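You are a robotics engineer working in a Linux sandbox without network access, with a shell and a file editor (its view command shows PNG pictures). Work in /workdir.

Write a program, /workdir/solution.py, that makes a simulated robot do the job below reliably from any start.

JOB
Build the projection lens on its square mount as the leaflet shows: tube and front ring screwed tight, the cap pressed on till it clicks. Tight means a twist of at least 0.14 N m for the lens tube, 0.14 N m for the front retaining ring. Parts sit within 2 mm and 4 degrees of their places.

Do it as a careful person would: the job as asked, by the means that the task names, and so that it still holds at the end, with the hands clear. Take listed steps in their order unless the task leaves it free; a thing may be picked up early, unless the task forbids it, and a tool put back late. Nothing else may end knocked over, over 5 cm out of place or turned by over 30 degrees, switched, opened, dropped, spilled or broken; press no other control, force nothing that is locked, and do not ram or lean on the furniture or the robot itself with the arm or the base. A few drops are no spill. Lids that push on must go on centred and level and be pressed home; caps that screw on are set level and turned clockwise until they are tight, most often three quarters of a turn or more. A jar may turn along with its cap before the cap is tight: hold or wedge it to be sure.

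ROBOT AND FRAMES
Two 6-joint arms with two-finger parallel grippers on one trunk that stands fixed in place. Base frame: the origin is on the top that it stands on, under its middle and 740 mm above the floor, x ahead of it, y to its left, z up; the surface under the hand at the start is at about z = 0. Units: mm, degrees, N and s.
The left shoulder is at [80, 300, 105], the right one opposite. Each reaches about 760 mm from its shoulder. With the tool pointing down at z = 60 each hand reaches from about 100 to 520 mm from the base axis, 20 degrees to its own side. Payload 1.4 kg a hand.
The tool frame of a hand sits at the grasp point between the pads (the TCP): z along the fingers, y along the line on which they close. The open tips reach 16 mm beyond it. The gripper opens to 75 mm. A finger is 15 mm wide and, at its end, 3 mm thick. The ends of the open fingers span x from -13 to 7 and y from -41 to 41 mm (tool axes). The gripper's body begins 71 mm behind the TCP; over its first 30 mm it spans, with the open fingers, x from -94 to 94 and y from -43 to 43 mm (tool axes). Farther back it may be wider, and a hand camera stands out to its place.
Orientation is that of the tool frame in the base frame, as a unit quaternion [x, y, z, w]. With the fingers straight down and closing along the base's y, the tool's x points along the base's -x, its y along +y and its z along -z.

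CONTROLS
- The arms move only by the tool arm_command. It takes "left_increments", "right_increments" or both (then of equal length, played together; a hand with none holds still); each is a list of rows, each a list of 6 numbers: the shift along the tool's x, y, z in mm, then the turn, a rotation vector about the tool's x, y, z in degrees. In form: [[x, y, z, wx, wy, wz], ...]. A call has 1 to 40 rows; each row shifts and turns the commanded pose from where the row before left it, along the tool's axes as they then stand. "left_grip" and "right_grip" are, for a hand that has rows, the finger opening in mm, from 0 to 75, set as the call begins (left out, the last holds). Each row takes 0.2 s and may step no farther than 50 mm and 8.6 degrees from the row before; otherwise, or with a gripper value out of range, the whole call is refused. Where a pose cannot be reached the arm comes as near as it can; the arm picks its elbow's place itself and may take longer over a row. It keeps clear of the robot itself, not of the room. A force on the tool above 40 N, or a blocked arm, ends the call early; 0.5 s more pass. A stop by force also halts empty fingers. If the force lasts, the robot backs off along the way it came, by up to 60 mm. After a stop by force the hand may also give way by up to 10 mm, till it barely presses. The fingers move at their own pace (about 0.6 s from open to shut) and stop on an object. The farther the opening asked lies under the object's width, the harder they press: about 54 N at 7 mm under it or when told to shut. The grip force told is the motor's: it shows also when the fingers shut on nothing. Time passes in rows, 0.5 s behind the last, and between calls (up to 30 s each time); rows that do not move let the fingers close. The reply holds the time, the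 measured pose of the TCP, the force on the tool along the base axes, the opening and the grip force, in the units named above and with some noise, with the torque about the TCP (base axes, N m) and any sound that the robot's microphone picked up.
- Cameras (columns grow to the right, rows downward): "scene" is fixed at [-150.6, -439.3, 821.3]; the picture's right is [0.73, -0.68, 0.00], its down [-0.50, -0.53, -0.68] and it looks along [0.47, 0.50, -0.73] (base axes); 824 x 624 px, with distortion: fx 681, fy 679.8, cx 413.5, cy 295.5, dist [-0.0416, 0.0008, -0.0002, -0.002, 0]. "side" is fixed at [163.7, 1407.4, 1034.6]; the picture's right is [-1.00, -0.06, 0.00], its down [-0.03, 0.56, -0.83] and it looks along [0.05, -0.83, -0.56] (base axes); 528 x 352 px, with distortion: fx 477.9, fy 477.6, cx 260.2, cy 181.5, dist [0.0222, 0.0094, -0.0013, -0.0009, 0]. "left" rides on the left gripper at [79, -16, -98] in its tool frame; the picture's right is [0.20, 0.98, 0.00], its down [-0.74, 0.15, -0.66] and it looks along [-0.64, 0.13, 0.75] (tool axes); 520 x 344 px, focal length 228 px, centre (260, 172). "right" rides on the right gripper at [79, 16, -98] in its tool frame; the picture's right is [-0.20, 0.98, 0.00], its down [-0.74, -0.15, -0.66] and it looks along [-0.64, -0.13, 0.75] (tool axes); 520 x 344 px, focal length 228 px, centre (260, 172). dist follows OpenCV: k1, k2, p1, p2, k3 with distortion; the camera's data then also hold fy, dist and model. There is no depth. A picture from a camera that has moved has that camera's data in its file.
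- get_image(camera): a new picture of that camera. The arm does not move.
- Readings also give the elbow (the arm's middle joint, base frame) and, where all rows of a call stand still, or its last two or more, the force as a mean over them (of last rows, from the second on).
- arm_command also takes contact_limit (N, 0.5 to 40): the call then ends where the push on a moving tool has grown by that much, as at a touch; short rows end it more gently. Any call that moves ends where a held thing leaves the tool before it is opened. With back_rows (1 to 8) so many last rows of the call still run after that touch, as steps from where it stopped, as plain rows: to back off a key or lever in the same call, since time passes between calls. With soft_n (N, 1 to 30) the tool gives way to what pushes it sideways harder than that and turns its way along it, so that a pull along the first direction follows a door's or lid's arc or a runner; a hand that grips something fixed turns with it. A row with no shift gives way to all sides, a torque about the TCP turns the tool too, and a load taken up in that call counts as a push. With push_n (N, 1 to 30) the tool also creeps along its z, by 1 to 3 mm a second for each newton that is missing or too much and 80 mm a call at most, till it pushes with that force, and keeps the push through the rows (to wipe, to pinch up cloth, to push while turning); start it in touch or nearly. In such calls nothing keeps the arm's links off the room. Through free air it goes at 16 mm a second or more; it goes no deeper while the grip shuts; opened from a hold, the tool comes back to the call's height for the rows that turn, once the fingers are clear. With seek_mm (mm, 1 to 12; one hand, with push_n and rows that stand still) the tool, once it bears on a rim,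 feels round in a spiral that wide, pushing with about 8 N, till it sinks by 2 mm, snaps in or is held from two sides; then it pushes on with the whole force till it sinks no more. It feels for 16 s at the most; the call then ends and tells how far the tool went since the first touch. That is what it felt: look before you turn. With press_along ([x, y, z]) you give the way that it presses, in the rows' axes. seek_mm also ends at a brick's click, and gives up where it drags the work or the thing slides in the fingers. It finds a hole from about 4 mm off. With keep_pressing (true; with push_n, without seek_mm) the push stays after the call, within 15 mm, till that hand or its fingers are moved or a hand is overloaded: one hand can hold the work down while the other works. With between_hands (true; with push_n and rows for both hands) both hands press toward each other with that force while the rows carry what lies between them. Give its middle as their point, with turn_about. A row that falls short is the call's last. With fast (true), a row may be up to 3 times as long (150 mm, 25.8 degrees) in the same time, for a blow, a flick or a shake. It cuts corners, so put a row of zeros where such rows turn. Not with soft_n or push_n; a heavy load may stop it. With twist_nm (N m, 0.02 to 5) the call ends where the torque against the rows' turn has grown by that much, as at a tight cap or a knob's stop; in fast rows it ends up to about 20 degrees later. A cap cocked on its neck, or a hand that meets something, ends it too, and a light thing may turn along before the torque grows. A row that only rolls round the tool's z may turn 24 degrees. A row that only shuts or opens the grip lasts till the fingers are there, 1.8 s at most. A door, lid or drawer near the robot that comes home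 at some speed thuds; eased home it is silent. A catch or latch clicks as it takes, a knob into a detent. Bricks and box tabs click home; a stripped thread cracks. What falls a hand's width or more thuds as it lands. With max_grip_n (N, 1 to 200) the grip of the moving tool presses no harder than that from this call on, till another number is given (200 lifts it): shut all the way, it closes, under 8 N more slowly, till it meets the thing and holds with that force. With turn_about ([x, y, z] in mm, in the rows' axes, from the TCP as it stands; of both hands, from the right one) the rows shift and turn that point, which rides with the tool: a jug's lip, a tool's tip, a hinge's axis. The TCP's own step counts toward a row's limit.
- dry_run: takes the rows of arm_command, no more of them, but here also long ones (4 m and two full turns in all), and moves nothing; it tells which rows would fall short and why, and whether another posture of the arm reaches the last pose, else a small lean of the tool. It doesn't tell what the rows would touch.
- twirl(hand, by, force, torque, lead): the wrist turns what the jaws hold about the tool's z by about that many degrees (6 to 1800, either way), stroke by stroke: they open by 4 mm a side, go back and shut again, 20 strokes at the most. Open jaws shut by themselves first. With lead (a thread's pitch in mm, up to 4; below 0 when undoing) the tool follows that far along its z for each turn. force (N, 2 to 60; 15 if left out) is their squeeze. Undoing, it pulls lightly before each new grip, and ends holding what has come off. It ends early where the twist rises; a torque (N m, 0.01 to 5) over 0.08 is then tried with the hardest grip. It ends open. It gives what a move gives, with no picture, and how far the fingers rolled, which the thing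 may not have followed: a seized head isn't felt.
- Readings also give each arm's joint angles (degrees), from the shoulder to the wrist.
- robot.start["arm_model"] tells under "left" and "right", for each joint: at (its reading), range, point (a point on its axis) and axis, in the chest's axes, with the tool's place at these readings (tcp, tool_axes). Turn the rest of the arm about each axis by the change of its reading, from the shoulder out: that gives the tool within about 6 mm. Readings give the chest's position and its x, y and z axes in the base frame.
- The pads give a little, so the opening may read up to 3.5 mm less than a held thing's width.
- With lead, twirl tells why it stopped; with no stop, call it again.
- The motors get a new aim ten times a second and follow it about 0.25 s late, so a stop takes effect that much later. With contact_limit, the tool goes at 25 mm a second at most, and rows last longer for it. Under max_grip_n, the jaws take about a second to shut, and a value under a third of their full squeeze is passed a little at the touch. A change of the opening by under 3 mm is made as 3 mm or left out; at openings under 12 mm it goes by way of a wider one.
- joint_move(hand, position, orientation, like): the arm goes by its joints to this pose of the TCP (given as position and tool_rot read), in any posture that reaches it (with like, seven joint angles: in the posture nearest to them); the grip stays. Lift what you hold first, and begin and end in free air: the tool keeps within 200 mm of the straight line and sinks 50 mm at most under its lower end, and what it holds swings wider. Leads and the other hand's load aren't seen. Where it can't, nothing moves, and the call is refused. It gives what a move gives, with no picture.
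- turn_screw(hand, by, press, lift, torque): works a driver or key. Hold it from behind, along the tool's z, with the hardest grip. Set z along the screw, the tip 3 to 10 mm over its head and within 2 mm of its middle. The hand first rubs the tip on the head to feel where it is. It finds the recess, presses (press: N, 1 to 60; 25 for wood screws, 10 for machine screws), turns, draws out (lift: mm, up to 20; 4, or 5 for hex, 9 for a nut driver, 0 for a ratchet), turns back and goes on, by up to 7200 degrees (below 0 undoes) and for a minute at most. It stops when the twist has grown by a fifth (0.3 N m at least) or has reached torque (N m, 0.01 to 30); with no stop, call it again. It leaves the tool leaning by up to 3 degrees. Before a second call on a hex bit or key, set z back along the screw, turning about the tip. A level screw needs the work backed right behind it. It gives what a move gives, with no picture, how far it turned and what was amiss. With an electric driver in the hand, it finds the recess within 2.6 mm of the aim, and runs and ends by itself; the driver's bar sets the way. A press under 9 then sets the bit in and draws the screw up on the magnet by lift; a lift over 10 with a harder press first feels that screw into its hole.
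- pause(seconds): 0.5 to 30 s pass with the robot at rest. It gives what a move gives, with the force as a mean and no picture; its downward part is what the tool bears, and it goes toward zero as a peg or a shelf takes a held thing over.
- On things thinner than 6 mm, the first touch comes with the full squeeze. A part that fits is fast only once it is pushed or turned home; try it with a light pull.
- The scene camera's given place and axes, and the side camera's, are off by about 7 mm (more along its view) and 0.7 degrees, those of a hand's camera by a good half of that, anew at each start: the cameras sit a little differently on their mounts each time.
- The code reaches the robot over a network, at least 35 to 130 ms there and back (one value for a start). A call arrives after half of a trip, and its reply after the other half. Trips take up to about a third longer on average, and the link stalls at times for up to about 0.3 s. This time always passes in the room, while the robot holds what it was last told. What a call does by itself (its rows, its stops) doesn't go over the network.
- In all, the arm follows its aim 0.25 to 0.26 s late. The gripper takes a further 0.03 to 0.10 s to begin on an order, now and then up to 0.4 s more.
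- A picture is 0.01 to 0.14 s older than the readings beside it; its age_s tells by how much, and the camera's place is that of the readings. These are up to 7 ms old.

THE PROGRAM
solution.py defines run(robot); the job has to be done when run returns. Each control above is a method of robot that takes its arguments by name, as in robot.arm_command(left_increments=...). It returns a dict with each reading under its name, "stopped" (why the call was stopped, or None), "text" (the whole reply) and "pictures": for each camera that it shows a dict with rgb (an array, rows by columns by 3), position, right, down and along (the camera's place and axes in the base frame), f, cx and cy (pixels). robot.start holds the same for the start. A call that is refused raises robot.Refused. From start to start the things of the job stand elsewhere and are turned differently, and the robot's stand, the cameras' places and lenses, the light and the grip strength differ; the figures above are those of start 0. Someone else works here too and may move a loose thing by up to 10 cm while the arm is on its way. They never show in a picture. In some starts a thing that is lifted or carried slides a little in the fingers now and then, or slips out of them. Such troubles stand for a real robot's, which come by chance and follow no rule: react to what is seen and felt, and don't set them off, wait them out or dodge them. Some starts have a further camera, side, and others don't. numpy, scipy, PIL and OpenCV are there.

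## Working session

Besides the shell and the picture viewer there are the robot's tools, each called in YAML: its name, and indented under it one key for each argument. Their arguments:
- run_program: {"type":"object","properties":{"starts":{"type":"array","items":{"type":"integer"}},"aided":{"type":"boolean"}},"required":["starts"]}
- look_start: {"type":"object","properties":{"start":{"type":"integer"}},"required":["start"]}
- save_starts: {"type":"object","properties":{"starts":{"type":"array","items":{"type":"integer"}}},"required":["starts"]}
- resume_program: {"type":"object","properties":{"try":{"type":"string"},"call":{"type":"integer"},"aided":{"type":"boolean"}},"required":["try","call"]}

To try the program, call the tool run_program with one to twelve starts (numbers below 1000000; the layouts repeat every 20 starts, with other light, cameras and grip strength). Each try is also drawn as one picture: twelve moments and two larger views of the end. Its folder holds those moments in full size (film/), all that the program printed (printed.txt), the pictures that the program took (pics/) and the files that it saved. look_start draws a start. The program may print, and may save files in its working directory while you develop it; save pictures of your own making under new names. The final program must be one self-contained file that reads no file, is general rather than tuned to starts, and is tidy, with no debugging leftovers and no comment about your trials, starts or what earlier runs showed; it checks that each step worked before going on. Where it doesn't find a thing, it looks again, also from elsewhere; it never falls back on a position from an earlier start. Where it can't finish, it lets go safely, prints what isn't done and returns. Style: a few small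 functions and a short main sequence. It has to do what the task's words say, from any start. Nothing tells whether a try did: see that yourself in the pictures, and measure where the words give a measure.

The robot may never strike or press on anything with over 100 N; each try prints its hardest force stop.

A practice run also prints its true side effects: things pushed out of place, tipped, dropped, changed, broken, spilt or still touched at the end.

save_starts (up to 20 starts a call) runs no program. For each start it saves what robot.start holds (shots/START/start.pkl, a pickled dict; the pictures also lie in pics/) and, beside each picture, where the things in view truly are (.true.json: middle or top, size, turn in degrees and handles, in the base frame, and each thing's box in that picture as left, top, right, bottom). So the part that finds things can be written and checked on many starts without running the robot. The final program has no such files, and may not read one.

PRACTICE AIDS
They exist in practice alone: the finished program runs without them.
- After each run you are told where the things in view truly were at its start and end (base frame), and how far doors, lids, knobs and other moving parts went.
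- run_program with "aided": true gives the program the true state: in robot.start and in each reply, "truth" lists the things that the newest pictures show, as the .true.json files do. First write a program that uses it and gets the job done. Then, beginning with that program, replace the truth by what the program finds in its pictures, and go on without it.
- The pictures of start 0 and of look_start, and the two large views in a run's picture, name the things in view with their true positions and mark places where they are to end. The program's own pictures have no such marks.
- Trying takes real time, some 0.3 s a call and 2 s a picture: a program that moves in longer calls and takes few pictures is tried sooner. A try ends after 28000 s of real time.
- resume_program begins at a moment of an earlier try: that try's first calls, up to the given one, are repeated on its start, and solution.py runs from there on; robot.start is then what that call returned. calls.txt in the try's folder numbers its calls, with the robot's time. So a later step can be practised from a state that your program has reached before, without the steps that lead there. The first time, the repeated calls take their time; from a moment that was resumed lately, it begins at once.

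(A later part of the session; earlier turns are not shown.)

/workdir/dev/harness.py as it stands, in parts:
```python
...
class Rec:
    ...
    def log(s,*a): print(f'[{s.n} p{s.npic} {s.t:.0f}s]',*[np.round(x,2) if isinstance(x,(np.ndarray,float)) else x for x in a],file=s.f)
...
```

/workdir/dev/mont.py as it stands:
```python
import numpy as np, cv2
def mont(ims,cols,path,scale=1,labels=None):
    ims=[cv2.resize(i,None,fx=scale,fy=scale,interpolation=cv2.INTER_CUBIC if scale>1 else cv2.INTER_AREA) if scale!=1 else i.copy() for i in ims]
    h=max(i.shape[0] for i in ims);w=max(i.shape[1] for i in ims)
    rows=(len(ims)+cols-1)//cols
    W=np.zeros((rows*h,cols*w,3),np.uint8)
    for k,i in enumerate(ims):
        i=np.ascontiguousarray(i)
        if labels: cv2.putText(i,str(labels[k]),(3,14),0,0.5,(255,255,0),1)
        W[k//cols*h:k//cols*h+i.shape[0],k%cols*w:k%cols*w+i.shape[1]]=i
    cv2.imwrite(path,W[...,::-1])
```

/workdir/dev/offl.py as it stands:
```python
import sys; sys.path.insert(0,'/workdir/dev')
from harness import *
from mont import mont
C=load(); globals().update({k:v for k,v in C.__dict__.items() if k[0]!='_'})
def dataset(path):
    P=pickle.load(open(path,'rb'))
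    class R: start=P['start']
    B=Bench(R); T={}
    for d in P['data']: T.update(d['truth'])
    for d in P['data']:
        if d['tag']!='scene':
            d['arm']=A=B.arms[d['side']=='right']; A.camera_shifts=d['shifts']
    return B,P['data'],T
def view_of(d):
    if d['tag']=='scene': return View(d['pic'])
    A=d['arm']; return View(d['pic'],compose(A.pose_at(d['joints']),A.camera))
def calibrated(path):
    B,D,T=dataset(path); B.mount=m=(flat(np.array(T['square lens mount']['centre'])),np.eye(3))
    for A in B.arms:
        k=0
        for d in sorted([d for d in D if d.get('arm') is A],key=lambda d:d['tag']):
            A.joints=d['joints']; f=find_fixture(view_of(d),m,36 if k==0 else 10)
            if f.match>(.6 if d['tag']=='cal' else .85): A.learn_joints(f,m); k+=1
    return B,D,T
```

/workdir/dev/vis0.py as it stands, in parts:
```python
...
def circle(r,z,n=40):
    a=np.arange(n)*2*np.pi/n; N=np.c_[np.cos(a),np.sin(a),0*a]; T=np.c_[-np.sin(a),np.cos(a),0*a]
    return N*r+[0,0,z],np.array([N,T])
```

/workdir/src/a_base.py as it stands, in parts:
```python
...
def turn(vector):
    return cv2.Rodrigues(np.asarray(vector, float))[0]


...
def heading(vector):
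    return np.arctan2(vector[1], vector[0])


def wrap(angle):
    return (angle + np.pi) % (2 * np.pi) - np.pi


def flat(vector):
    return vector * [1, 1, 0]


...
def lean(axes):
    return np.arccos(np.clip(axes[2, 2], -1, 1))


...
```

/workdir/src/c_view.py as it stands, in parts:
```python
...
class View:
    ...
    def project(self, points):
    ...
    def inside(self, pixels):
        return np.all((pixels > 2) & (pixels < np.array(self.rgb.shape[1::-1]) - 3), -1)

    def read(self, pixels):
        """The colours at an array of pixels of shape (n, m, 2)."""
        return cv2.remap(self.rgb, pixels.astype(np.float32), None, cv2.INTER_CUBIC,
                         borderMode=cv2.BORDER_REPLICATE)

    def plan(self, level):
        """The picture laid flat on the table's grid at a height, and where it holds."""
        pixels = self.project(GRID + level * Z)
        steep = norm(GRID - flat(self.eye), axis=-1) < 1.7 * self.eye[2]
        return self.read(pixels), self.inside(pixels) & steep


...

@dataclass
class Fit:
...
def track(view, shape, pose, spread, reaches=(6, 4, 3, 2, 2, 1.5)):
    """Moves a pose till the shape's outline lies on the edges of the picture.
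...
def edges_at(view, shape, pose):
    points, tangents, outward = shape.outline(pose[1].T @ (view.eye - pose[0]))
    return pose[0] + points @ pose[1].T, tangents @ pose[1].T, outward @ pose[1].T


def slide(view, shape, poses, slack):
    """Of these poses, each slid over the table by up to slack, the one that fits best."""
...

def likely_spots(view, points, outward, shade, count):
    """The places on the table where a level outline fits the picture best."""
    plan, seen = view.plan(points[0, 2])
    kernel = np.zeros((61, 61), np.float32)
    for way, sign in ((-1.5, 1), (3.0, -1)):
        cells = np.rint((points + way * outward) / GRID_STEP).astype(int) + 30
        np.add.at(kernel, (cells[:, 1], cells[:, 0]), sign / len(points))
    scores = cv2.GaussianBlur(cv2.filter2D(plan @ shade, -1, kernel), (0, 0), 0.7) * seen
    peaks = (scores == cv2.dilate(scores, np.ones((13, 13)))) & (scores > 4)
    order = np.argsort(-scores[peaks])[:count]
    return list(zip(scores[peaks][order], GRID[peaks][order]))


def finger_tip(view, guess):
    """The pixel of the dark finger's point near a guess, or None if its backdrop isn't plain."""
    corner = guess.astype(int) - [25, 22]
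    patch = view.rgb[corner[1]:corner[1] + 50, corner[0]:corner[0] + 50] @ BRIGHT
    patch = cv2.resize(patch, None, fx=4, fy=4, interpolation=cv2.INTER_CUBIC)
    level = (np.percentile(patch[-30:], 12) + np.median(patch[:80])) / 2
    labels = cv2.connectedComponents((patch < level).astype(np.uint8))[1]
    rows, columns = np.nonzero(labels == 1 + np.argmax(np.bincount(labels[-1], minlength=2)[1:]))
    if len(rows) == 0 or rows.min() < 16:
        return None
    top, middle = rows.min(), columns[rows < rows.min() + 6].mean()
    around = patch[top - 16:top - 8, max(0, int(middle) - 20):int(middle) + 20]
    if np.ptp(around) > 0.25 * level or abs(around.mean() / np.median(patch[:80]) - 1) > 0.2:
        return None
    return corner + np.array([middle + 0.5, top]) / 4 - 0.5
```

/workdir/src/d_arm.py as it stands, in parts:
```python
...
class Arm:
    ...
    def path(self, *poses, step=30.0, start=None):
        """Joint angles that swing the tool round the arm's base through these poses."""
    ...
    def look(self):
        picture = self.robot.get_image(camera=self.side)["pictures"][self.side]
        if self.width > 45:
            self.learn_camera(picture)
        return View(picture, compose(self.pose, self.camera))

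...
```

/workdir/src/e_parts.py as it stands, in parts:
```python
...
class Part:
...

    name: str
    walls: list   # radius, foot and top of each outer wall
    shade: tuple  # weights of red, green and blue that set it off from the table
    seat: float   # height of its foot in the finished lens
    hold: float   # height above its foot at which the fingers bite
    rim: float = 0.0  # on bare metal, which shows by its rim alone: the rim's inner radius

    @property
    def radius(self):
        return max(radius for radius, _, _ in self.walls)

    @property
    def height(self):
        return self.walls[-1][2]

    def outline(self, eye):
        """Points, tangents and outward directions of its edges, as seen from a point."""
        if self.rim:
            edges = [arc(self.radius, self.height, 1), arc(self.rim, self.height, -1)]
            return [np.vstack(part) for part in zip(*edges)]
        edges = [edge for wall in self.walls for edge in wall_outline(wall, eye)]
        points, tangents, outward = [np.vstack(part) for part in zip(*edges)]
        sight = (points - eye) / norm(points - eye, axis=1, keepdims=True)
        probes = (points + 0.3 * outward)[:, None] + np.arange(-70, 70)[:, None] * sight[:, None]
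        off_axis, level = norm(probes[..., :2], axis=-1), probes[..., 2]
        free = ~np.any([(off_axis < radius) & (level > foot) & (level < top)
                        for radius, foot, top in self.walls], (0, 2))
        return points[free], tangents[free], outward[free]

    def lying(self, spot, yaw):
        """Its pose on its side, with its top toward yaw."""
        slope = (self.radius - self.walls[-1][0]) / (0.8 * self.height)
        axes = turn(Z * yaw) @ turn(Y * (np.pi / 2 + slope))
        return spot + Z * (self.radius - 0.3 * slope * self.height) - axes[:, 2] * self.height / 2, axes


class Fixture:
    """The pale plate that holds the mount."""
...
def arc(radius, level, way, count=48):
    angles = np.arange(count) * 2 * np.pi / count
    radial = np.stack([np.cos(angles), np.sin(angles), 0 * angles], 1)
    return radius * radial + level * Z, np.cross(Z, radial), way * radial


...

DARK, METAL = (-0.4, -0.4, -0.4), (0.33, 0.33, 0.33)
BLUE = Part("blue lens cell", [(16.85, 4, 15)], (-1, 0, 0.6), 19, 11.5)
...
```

View /tmp/m.png

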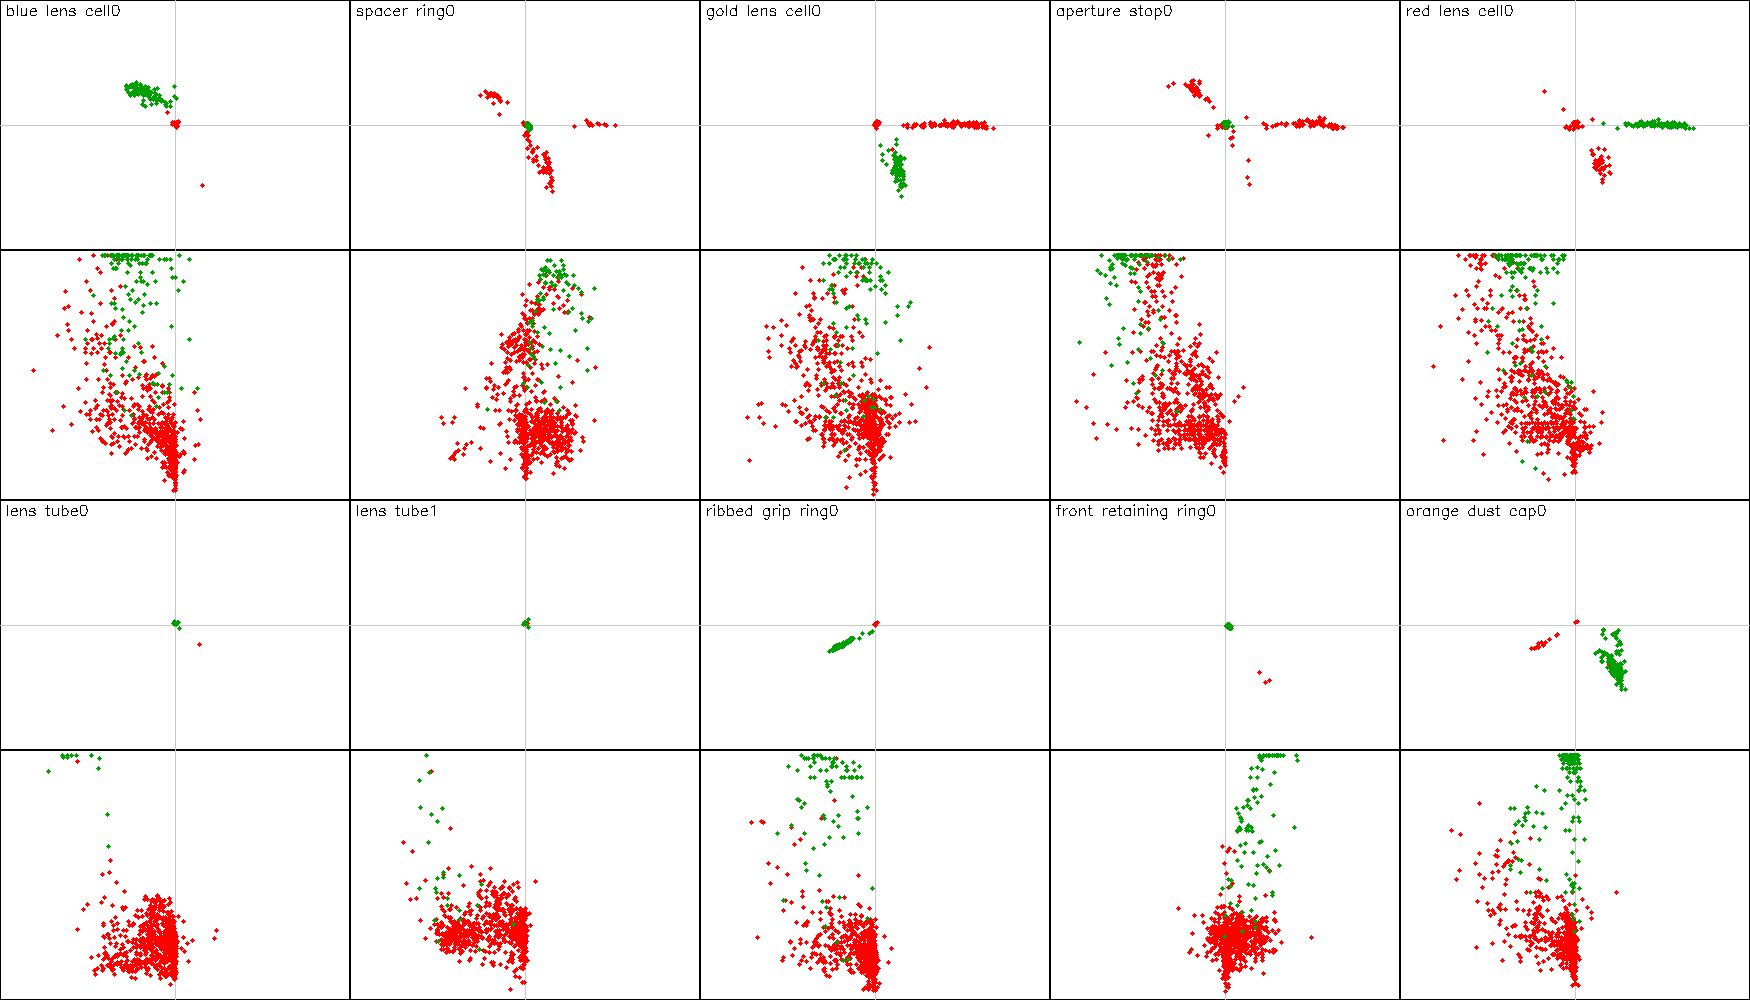

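```bash
cd /workdir; cat >> dev/offl.py <<'E'
def crop(pic,v,shape,pose,half=50,k=3,gamma=1,more=()):
    im=pic['rgb']; c=v.project(pose[0]+pose[1][:,2]*getattr(shape,'height',0)/2).astype(int)
    im=np.pad(im,((600,600),(600,600),(0,0)))[c[1]+600-half:c[1]+600+half,c[0]+600-half:c[0]+600+half]
    im=cv2.resize((255*(im/255.)**gamma).astype(np.uint8),None,fx=k,fy=k,interpolation=cv2.INTER_CUBIC)
    for (sh,po),col in zip([(shape,pose),*more],[(0,255,0),(255,0,255),(0,255,255)]):
        for u in v.project(edges_at(v,sh,po)[0]): cv2.circle(im,tuple(np.rint((u-c+half+.5)*k-.5).astype(int).tolist()),0 if k<3 else 1,col,-1)
    return im
E
cat > /tmp/a.py <<'E'
import sys; sys.path.insert(0,'/workdir/dev')
from offl import *
ims=[];lab=[]
for p in sorted(glob.glob('runs/022*/data.pkl'))[:8]:
    B,D,T=calibrated(p); t=T[TUBE.name]; c=flat(np.array(t['centre']))
    if t['tilt']<45: continue
    for i,d in enumerate(D):
        v=view_of(d); u=v.project(c+Z*20)
        if d['tag']!='fan' or not(40<u[0]<480 and 30<u[1]<170) or norm(v.eye-c)>450: continue
        pose=slide(v,TUBE,[TUBE.lying(c,y*DEG) for y in range(0,360,15)],12)
        f=track(v,TUBE,pose,[6,6,3,.005,.005,.2],(4,3,2,1.5))
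        ims.append(crop(d['pic'],v,TUBE,f.pose,45,2.5,.6)); lab.append(f"{f.match:.2f} {heading(f.pose[1][:,2])/DEG:.0f} {t['yaw']}")
mont(ims,7,'/tmp/m.png',1,lab)
E
python /tmp/a.py
```

```text
(no output)
```

View /tmp/m.png

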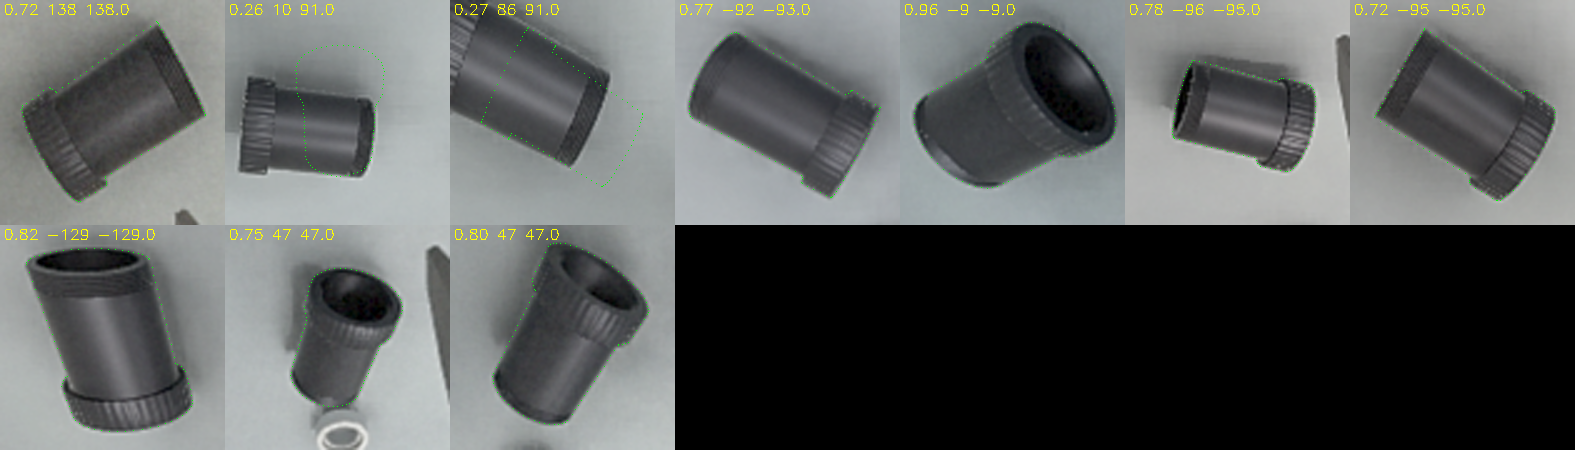

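```bash
cd /workdir; python - <<'E'
p='src/c_view.py'; s=open(p).read()
a=s.index('def likely_spots('); b=s.index('def finger_tip')
s=s[:a]+'''def likely_spots(view, inner, outer, shade, count):
    """The places on the table where a level ring of points stands out most from the one round it."""
    plan, seen = view.plan(inner[0, 2])
    kernel = np.zeros((61, 61), np.float32)
    for points, sign in ((inner, 1), (outer, -1)):
        cells = np.rint(points / GRID_STEP).astype(int) + 30
        np.add.at(kernel, (cells[:, 1], cells[:, 0]), sign / len(points))
    scores = cv2.GaussianBlur(cv2.filter2D(plan @ shade, -1, kernel), (0, 0), 0.7) * seen
    peaks = (scores == cv2.dilate(scores, np.ones((13, 13)))) & (scores > 4)
    order = np.argsort(-scores[peaks])[:count]
    return list(zip(scores[peaks][order], GRID[peaks][order]))


'''+s[b:]
s=s.replace('''        pixels = self.project(GRID + level * Z)
        steep = norm(GRID - flat(self.eye), axis=-1) < 1.7 * self.eye[2]
        return self.read(pixels), self.inside(pixels) & steep
''','''        pixels = self.project(GRID + level * Z)
        steep = norm(GRID - flat(self.eye), axis=-1) < 1.7 * self.eye[2]
        return self.read(pixels), self.inside(pixels) & steep
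''')
open(p,'w').write(s)
p='src/e_parts.py'; s=open(p).read()
a=s.index('@dataclass'); b=s.index('    @property')
s=s[:a]+'''@dataclass(frozen=True)
class Look:
    shade: tuple  # weights of red, green and blue that set a part off from the table
    tint: tuple   # how much redder and bluer than the table it is


@dataclass(eq=False)
class Part:
    """A round part: its shape, its look, and how it is held and seated."""

    name: str
    walls: list   # radius, foot and top of each outer wall
    look: Look
    seat: float   # height of its foot in the finished lens
    hold: float   # height above its foot at which the fingers bite
    rim: float = 0.0  # on bare metal, which shows by its rim alone: the rim's inner radius

    @property
    def shade(self):
        return np.float32(self.look.shade)

'''+s[b:]
a=s.index('DARK, METAL')
s=s[:a]+'''BLACK, METAL = Look((-0.4, -0.4, -0.4), (0, 0)), Look((0.33, 0.33, 0.33), (0, 0))
BLUE = Part("blue lens cell", [(16.85, 4, 15)], Look((-1, 0, 0.6), (-0.3, 0.45)), 19, 11.5)
SPACER = Part("spacer ring", [(16.85, 4, 16)], METAL, 30, 12.5, rim=13.5)
GOLD = Part("gold lens cell", [(16.85, 4, 17)], Look((0.6, 0, -1), (0.25, -0.6)), 42, 13.5)
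STOP = Part("aperture stop", [(16.7, 4, 13)], BLACK, 55, 9.5)
RED = Part("red lens cell", [(16.85, 4, 14)], Look((0.6, -1, 0), (0.95, 0)), 64, 10.5)
TUBE = Part("lens tube", [(24.5, 0, 13.3), (21.1, 13.3, 63)], BLACK, 15.5, 28)
GRIP = Part("ribbed grip ring", [(25.4, 0, 26)], Look((-1, 0.6, 0), (-0.35, -0.25)), 29, 20)
FRONT = Part("front retaining ring", [(23.9, 0, 20)], METAL, 72, 10, rim=21)
CAP = Part("orange dust cap", [(27, 0, 12)], Look((0.6, 0, -1), (0.45, -0.5)), 85, 8)
PARTS = [BLUE, SPACER, GOLD, STOP, RED, TUBE, GRIP, FRONT, CAP]


'''
s=s.replace('''    def outline(self, eye):
        """Points''','''    def middle(self, pose):
        return pose[0] + pose[1][:, 2] * self.height / 2

    def outline(self, eye):
        """Points''',1)
open(p,'w').write(s)
E
cat > src/f_find.py <<'E'
# ---------------------------------------------------------------- finding

def find_fixture(view, guess, slack):
    spread = [slack / 2] * 3 + [0.12 * slack * DEG] * 3
    return track(view, Fixture, slide(view, Fixture, [guess], slack), spread)


def search_fixture(view):
    """The fixture's pose, if it shows whole anywhere in a picture."""
    points, _, outward = Fixture.outline()
    spots = [(score, (spot, axes)) for axes in map(turn, np.arange(-90, 90, 10)[:, None] * DEG * Z)
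             for score, spot in likely_spots(view, (points - 2 * outward) @ axes.T,
                                             (points + 3 * outward) @ axes.T, BRIGHT, 1)]
    for _, pose in sorted(spots, key=lambda pair: -pair[0])[:4]:
        fit = track(view, Fixture, pose, [15] * 3 + [4 * DEG] * 3)
        if fit.match > 0.9:
            return flat(fit.pose[0]), turn(Z * heading(fit.pose[1][:, 0]))
    return None


def has_colour(view, part, pose):
    """Whether the picture has the part's colour just inside its outline."""
    points, _, outward = (edge[:48] if part.rim else edge for edge in edges_at(view, part, pose))
    inner, outer = (np.median(view.read(view.project(points + way * outward)[None])[0], 0)
                    for way in (-1.7, 6))
    ratio = np.log((inner.clip(0) + 10) / (outer.clip(0) + 10))
    tint, wanted = ratio[[0, 2]] - ratio[1], np.array(part.look.tint)
    if wanted.any():
        return norm(tint) > 0.2 and abs(wrap(heading(tint) - heading(wanted))) < 36 * DEG
    return norm(tint) < 0.12 and (ratio.mean() > 0 if part.rim else ratio.mean() < -0.55)


def find_part(view, part, poses, slack):
    """The part's fit near one of these poses, or None if it isn't there."""
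    pose = slide(view, part, poses, slack)
    if not has_colour(view, part, pose):
        return None
    fit = track(view, part, pose, [6, 6, 3, 0.005, 0.005, 0.2], (4, 3, 2, 1.5))
    return fit if fit.match > 0.55 and has_colour(view, part, fit.pose) else None


def search_part(view, part):
    """Every fit of a part, standing or lying, anywhere in a picture."""
    radius = part.walls[-1][0]
    inner, outer = (arc(radius + way, part.height, 1)[0] for way in (-1.5, 3))
    if part.rim:
        outer = np.vstack([outer, arc(part.rim - 2.5, part.height, 1)[0]])
    fits = [find_part(view, part, [(spot, np.eye(3))], 7.5)
            for _, spot in likely_spots(view, inner, outer, part.shade, 4)]
    if part is TUBE:
        inner, outer = (arc(size, radius, 1)[0] for size in (0.8 * radius, np.hypot(radius, part.height / 2) + 4))
        fits += [find_part(view, part, [part.lying(spot, yaw) for yaw in np.arange(0, 360, 20) * DEG], 10.5)
                 for _, spot in likely_spots(view, inner, outer, part.shade, 3)]
    return [fit for fit in fits if fit]


E
cat > /tmp/a.py <<'E'
import sys; sys.path.insert(0,'/workdir/dev')
from offl import *
ims=[];lab=[]
for p in sorted(glob.glob('runs/022*/data.pkl')):
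    if p[14:16] in('23','24'): continue
    B,D,T=calibrated(p); t0=time.time(); res={P:[] for P in PARTS}
    for i,d in enumerate(D):
        if d['tag']=='cal': continue
        v=view_of(d)
        for P in PARTS:
            t=T[P.name]; c=flat(np.array(t['centre']))
            for f in search_part(v,P):
                mid=P.middle(f.pose)
                if norm(flat(mid)-B.mount[0])<45: continue
                true=norm(flat(mid)-c)<25 and (t['tilt']>45)==(lean(f.pose[1])>.5) and (t['tilt']<45 or abs(wrap(heading(f.pose[1][:,2])-t['yaw']*DEG))<.3)
                if true:
                    if d['tag']!='scene': res[P].append(f.match)
                else: ims.append(crop(d['pic'],v,P,f.pose,40,2)); lab.append(f'{p[14:16]} {P.name[:4]} {f.match:.2f}')
    print(p[14:16],' '.join(f'{P.name[:3]} {len(m)}/{max(m,default=0):.2f}' for P,m in res.items()),round(time.time()-t0,1))
if ims: mont(ims,10,'/tmp/m.png',1,lab)
print(len(ims))
E
python /tmp/a.py
```

```text
22 blu 6/1.00 spa 4/0.96 gol 6/1.00 ape 6/1.00 red 5/0.98 len 1/0.72 rib 6/0.98 fro 2/1.00 ora 8/1.00 6.1
25 blu 5/1.00 spa 6/0.96 gol 4/0.98 ape 8/1.00 red 7/1.00 len 0/0.00 rib 4/0.98 fro 4/1.00 ora 7/1.00 6.1
26 blu 6/1.00 spa 4/0.98 gol 5/1.00 ape 5/1.00 red 7/1.00 len 2/0.80 rib 3/1.00 fro 5/0.88 ora 7/1.00 6.1
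27 blu 7/1.00 spa 3/0.92 gol 3/0.96 ape 1/1.00 red 5/1.00 len 0/0.00 rib 4/1.00 fro 4/0.94 ora 5/1.00 6.2
29 blu 8/1.00 spa 4/0.94 gol 6/0.95 ape 5/1.00 red 9/1.00 len 0/0.00 rib 3/0.95 fro 4/1.00 ora 5/0.98 6.0
32 blu 7/1.00 spa 6/0.95 gol 5/1.00 ape 4/1.00 red 5/1.00 len 4/1.00 rib 4/0.91 fro 4/1.00 ora 3/1.00 6.1
33 blu 4/0.93 spa 3/0.92 gol 1/0.79 ape 4/1.00 red 7/1.00 len 0/0.00 rib 4/0.98 fro 5/1.00 ora 7/1.00 6.4
36 blu 8/1.00 spa 5/0.82 gol 3/1.00 ape 2/1.00 red 7/1.00 len 0/0.00 rib 4/0.94 fro 6/1.00 ora 7/1.00 6.3
37 blu 6/1.00 spa 4/0.93 gol 7/0.98 ape 3/1.00 red 5/1.00 len 5/1.00 rib 3/0.98 fro 4/1.00 ora 6/1.00 6.6
39 blu 6/1.00 spa 4/0.98 gol 5/1.00 ape 6/1.00 red 3/0.98 len 2/1.00 rib 6/0.95 fro 5/1.00 ora 5/1.00 6.6
18
```

View /tmp/m.png

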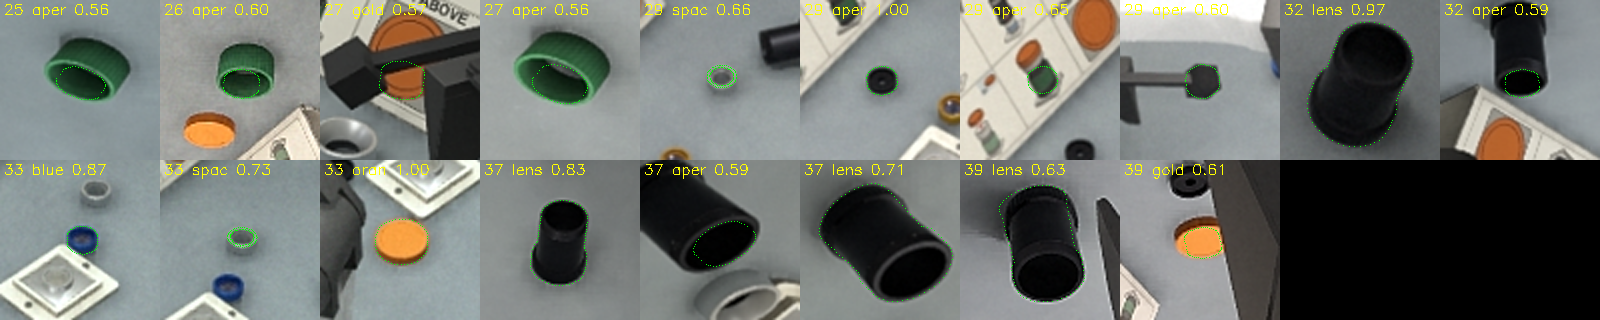

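```bash
cd /workdir; ls; wc -l src/*.py dev/*.py; cat src/a_base.py src/b_const.py src/c_view.py
```

```text
dev
pics
runs
shots
solution.py
src
start0
   62 src/a_base.py
   15 src/b_const.py
  147 src/c_view.py
  214 src/d_arm.py
  105 src/e_parts.py
   56 src/f_find.py
   41 src/g_bench.py
  103 src/h_moves.py
   49 dev/base0.py
   47 dev/cal1.py
   50 dev/cal2.py
   38 dev/cal3.py
   34 dev/harness.py
   30 dev/kin.py
   11 dev/mont.py
   31 dev/offl.py
   35 dev/tips.py
   46 dev/vis0.py
 1114 total
"""Builds the projection lens on its square mount, step by step as the leaflet shows.

All lengths are in mm. A pose is a pair (position, rotation matrix) in the base frame. The pose
of a part is the middle of its foot, with its own z along its axis.
"""
from copy import copy
from dataclasses import dataclass

import cv2
import numpy as np
from scipy.spatial.transform import Rotation

X, Y, Z = np.eye(3)
DEG = np.pi / 180
norm = np.linalg.norm


class Trouble(Exception):
    """A step did not work."""


def turn(vector):
    return cv2.Rodrigues(np.asarray(vector, float))[0]


def turn_between(start, end):
    return Rotation.from_matrix(end @ start.T).as_rotvec()


def heading(vector):
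    return np.arctan2(vector[1], vector[0])


def wrap(angle):
    return (angle + np.pi) % (2 * np.pi) - np.pi


def flat(vector):
    return vector * [1, 1, 0]


def pointing_down(yaw, pitch=0.0):
    """Tool axes with the camera looking toward yaw; a positive pitch lifts the camera."""
    return turn(Z * yaw) @ np.diag([-1.0, 1.0, -1.0]) @ turn(Y * pitch)


def lean(axes):
    return np.arccos(np.clip(axes[2, 2], -1, 1))


def shifted(pose, shift):
    return pose[0] + shift, pose[1]


def compose(outer, inner):
    return outer[0] + outer[1] @ inner[0], outer[1] @ inner[1]


def inverse(pose):
    return -pose[1].T @ pose[0], pose[1].T


BRIGHT = np.ones(3, np.float32) / 3
PLATE = np.array([45.35, 52.43, 8.0])  # half length, half width and height of the fixture's plate
GRID_STEP = 2.5
GRID = np.stack(np.meshgrid(np.arange(30, 620, GRID_STEP), np.arange(-680, 680, GRID_STEP), [0.0]), -1)[:, :, 0]
EDGE_NOISE = 0.5  # px
JOINTS = [0, 1, 3, 4, 5, 6]
FINGER_TIP = np.array([6.7, 2.0, 16.0])
SHAKE = np.array([0.9, 1.2, -1.2, 1.8, 1.2, 1.5]) * DEG
BITE = np.array([0, 0, 12.0])  # the point between the fingers that is set on a part's axis
HAND = np.array([  # balls round one half of the hand: x, y, z, radius, share of the opening in y
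    [-3, 2, 10, 6, 0.5], [-12, 6, -15, 12, 0.5], [-25, 12, -38, 18, 0.5], [-25, 15, -58, 18, 0.5],
    [-55, 15, -58, 18, 0.5], [-80, 15, -62, 16, 0.5], [-82, 35, -72, 14, 0], [-18, 35, -72, 14, 0],
    [-44, 0, -110, 30, 0], [84, 16, -105, 20, 0]])


# ---------------------------------------------------------------- pictures

class View:
    """A picture with the pose of its camera."""

    def __init__(self, picture, pose=None):
        self.rgb = cv2.GaussianBlur(picture["rgb"].astype(np.float32), (0, 0), 0.7)
        self.eye, self.axes = pose or camera_pose(picture)
        self.focal = np.array([picture["f"], picture.get("fy", picture["f"])])
        self.centre = np.array([picture["cx"], picture["cy"]]) - 0.5
        self.dist = picture.get("dist")

    def moved(self, pose):
        """The same picture with its camera's pose given anew."""
        view = copy(self)
        view.eye, view.axes = pose
        return view

    def project(self, points):
        local = (points - self.eye) @ self.axes
        spot = np.clip(local[..., :2] / np.maximum(local[..., 2:], 1e-3), -1.5, 1.5)
        if self.dist is not None:
            k1, k2, p1, p2, k3 = self.dist
            x, y = spot[..., 0], spot[..., 1]
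            r = x * x + y * y
            gain = 1 + r * (k1 + r * (k2 + r * k3))
            spot = np.stack([x * gain + 2 * p1 * x * y + p2 * (r + 2 * x * x),
                             y * gain + 2 * p2 * x * y + p1 * (r + 2 * y * y)], -1)
        return spot * self.focal + self.centre

    def inside(self, pixels):
        return np.all((pixels > 2) & (pixels < np.array(self.rgb.shape[1::-1]) - 3), -1)

    def read(self, pixels):
        """The colours at an array of pixels of shape (n, m, 2)."""
        return cv2.remap(self.rgb, pixels.astype(np.float32), None, cv2.INTER_CUBIC,
                         borderMode=cv2.BORDER_REPLICATE)

    def plan(self, level):
        """The picture laid flat on the table's grid at a height, and where it holds."""
        pixels = self.project(GRID + level * Z)
        steep = norm(GRID - flat(self.eye), axis=-1) < 1.7 * self.eye[2]
        return self.read(pixels), self.inside(pixels) & steep


def camera_pose(picture):
    axes = np.array([picture["right"], picture["down"], picture["along"]]).T
    return np.array(picture["position"], float), Rotation.from_matrix(axes).as_matrix()


def find_edges(view, points, tangents, outward, shade, reach):
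    """Near each point of an outline, where the shade drops on the way outward."""
    pixels = view.project(points)
    normals = (view.project(points + 0.1 * tangents) - pixels)[:, ::-1] * [1, -1]
    normals /= norm(normals, axis=1, keepdims=True) + 1e-9
    normals *= np.sign(np.sum(normals * (view.project(points + 0.1 * outward) - pixels), 1))[:, None]
    steps = np.arange(-reach - 1, reach + 1.01, 0.5)
    profile = view.read(pixels[:, None] + steps[:, None] * normals[:, None]) @ shade
    drop, steps = profile[:, :-2] - profile[:, 2:], steps[2:-2]
    before, here, after = drop[:, :-2], drop[:, 1:-1], drop[:, 2:]
    peaks = np.maximum(here, 0) * (here > before) * (here >= after)
    best = np.arange(len(points)), np.argmax(peaks * np.exp(-0.5 * (steps / reach) ** 2), 1)
    bend = np.minimum(before[best] - 2 * here[best] + after[best], -1e-6)
    shift = steps[best[1]] + np.clip(0.25 * (before[best] - after[best]) / bend, -0.5, 0.5)
    return normals, shift, peaks[best] * view.inside(pixels)


@dataclass
class Fit:
    pose: tuple
    information: np.ndarray
    match: float


def track(view, shape, pose, spread, reaches=(6, 4, 3, 2, 2, 1.5)):
    """Moves a pose till the shape's outline lies on the edges of the picture.

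    spread is how far the pose may be off: three shifts and three turns, along the base axes.
    """
    prior, moved = np.diag(1 / np.square(spread)), np.zeros(6)
    for reach in reaches:
        points, tangents, outward = edges_at(view, shape, pose)
        normals, shift, strength = find_edges(view, points, tangents, outward, shape.shade, reach)
        pixels = view.project(points)
        slope = np.stack([np.sum((view.project(points + 0.1 * axis) - pixels) * normals, 1) * 10
                          for axis in (X, Y, Z)], 1)
        slope = np.hstack([slope, np.cross(points - pose[0], slope)])
        clear = np.clip(strength / max(4.0, 0.4 * np.percentile(strength, 70)), 0, 1) ** 2
        step = np.zeros(6)
        for scale in reach * np.array([1, 0.5, 0.3, 0.22, 0.22]):
            weight = clear / (1 + ((shift - slope @ step) / scale) ** 2) ** 2 / EDGE_NOISE ** 2
            information = slope.T @ (slope * weight[:, None])
            step = np.linalg.solve(information + prior, slope.T @ (weight * shift) - prior @ moved)
        moved += step
        pose = pose[0] + step[:3], turn(step[3:]) @ pose[1]
    return Fit(pose, information, float(np.mean(clear * (np.abs(shift - slope @ step) < 0.7))))


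def edges_at(view, shape, pose):
    points, tangents, outward = shape.outline(pose[1].T @ (view.eye - pose[0]))
    return pose[0] + points @ pose[1].T, tangents @ pose[1].T, outward @ pose[1].T


def slide(view, shape, poses, slack):
    """Of these poses, each slid over the table by up to slack, the one that fits best."""
    steps = np.arange(-slack, slack + 1, 1.5)
    shifts = np.stack(np.meshgrid(steps, steps, [0.0]), -1).reshape(-1, 1, 3)
    tries = []
    for pose in poses:
        points, _, outward = edges_at(view, shape, pose)
        inner, outer = (view.read(view.project(shifts + points + way * outward)) @ shape.shade
                        for way in (-1.7, 2.0))
        scores = np.clip(inner - outer, -10, 40).mean(1)
        tries.append((scores.max(), shifted(pose, shifts[scores.argmax(), 0])))
    return max(tries, key=lambda pair: pair[0])[1]


def likely_spots(view, inner, outer, shade, count):
    """The places on the table where a level ring of points stands out most from the one round it."""
    plan, seen = view.plan(inner[0, 2])
    kernel = np.zeros((61, 61), np.float32)
    for points, sign in ((inner, 1), (outer, -1)):
        cells = np.rint(points / GRID_STEP).astype(int) + 30
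        np.add.at(kernel, (cells[:, 1], cells[:, 0]), sign / len(points))
    scores = cv2.GaussianBlur(cv2.filter2D(plan @ shade, -1, kernel), (0, 0), 0.7) * seen
    peaks = (scores == cv2.dilate(scores, np.ones((13, 13)))) & (scores > 4)
    order = np.argsort(-scores[peaks])[:count]
    return list(zip(scores[peaks][order], GRID[peaks][order]))


def finger_tip(view, guess):
    """The pixel of the dark finger's point near a guess, or None if its backdrop isn't plain."""
    corner = guess.astype(int) - [25, 22]
    patch = view.rgb[corner[1]:corner[1] + 50, corner[0]:corner[0] + 50] @ BRIGHT
    patch = cv2.resize(patch, None, fx=4, fy=4, interpolation=cv2.INTER_CUBIC)
    level = (np.percentile(patch[-30:], 12) + np.median(patch[:80])) / 2
    labels = cv2.connectedComponents((patch < level).astype(np.uint8))[1]
    rows, columns = np.nonzero(labels == 1 + np.argmax(np.bincount(labels[-1], minlength=2)[1:]))
    if len(rows) == 0 or rows.min() < 16:
        return None
    top, middle = rows.min(), columns[rows < rows.min() + 6].mean()
    around = patch[top - 16:top - 8, max(0, int(middle) - 20):int(middle) + 20]
    if np.ptp(around) > 0.25 * level or abs(around.mean() / np.median(patch[:80]) - 1) > 0.2:
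        return None
    return corner + np.array([middle + 0.5, top]) / 4 - 0.5
```

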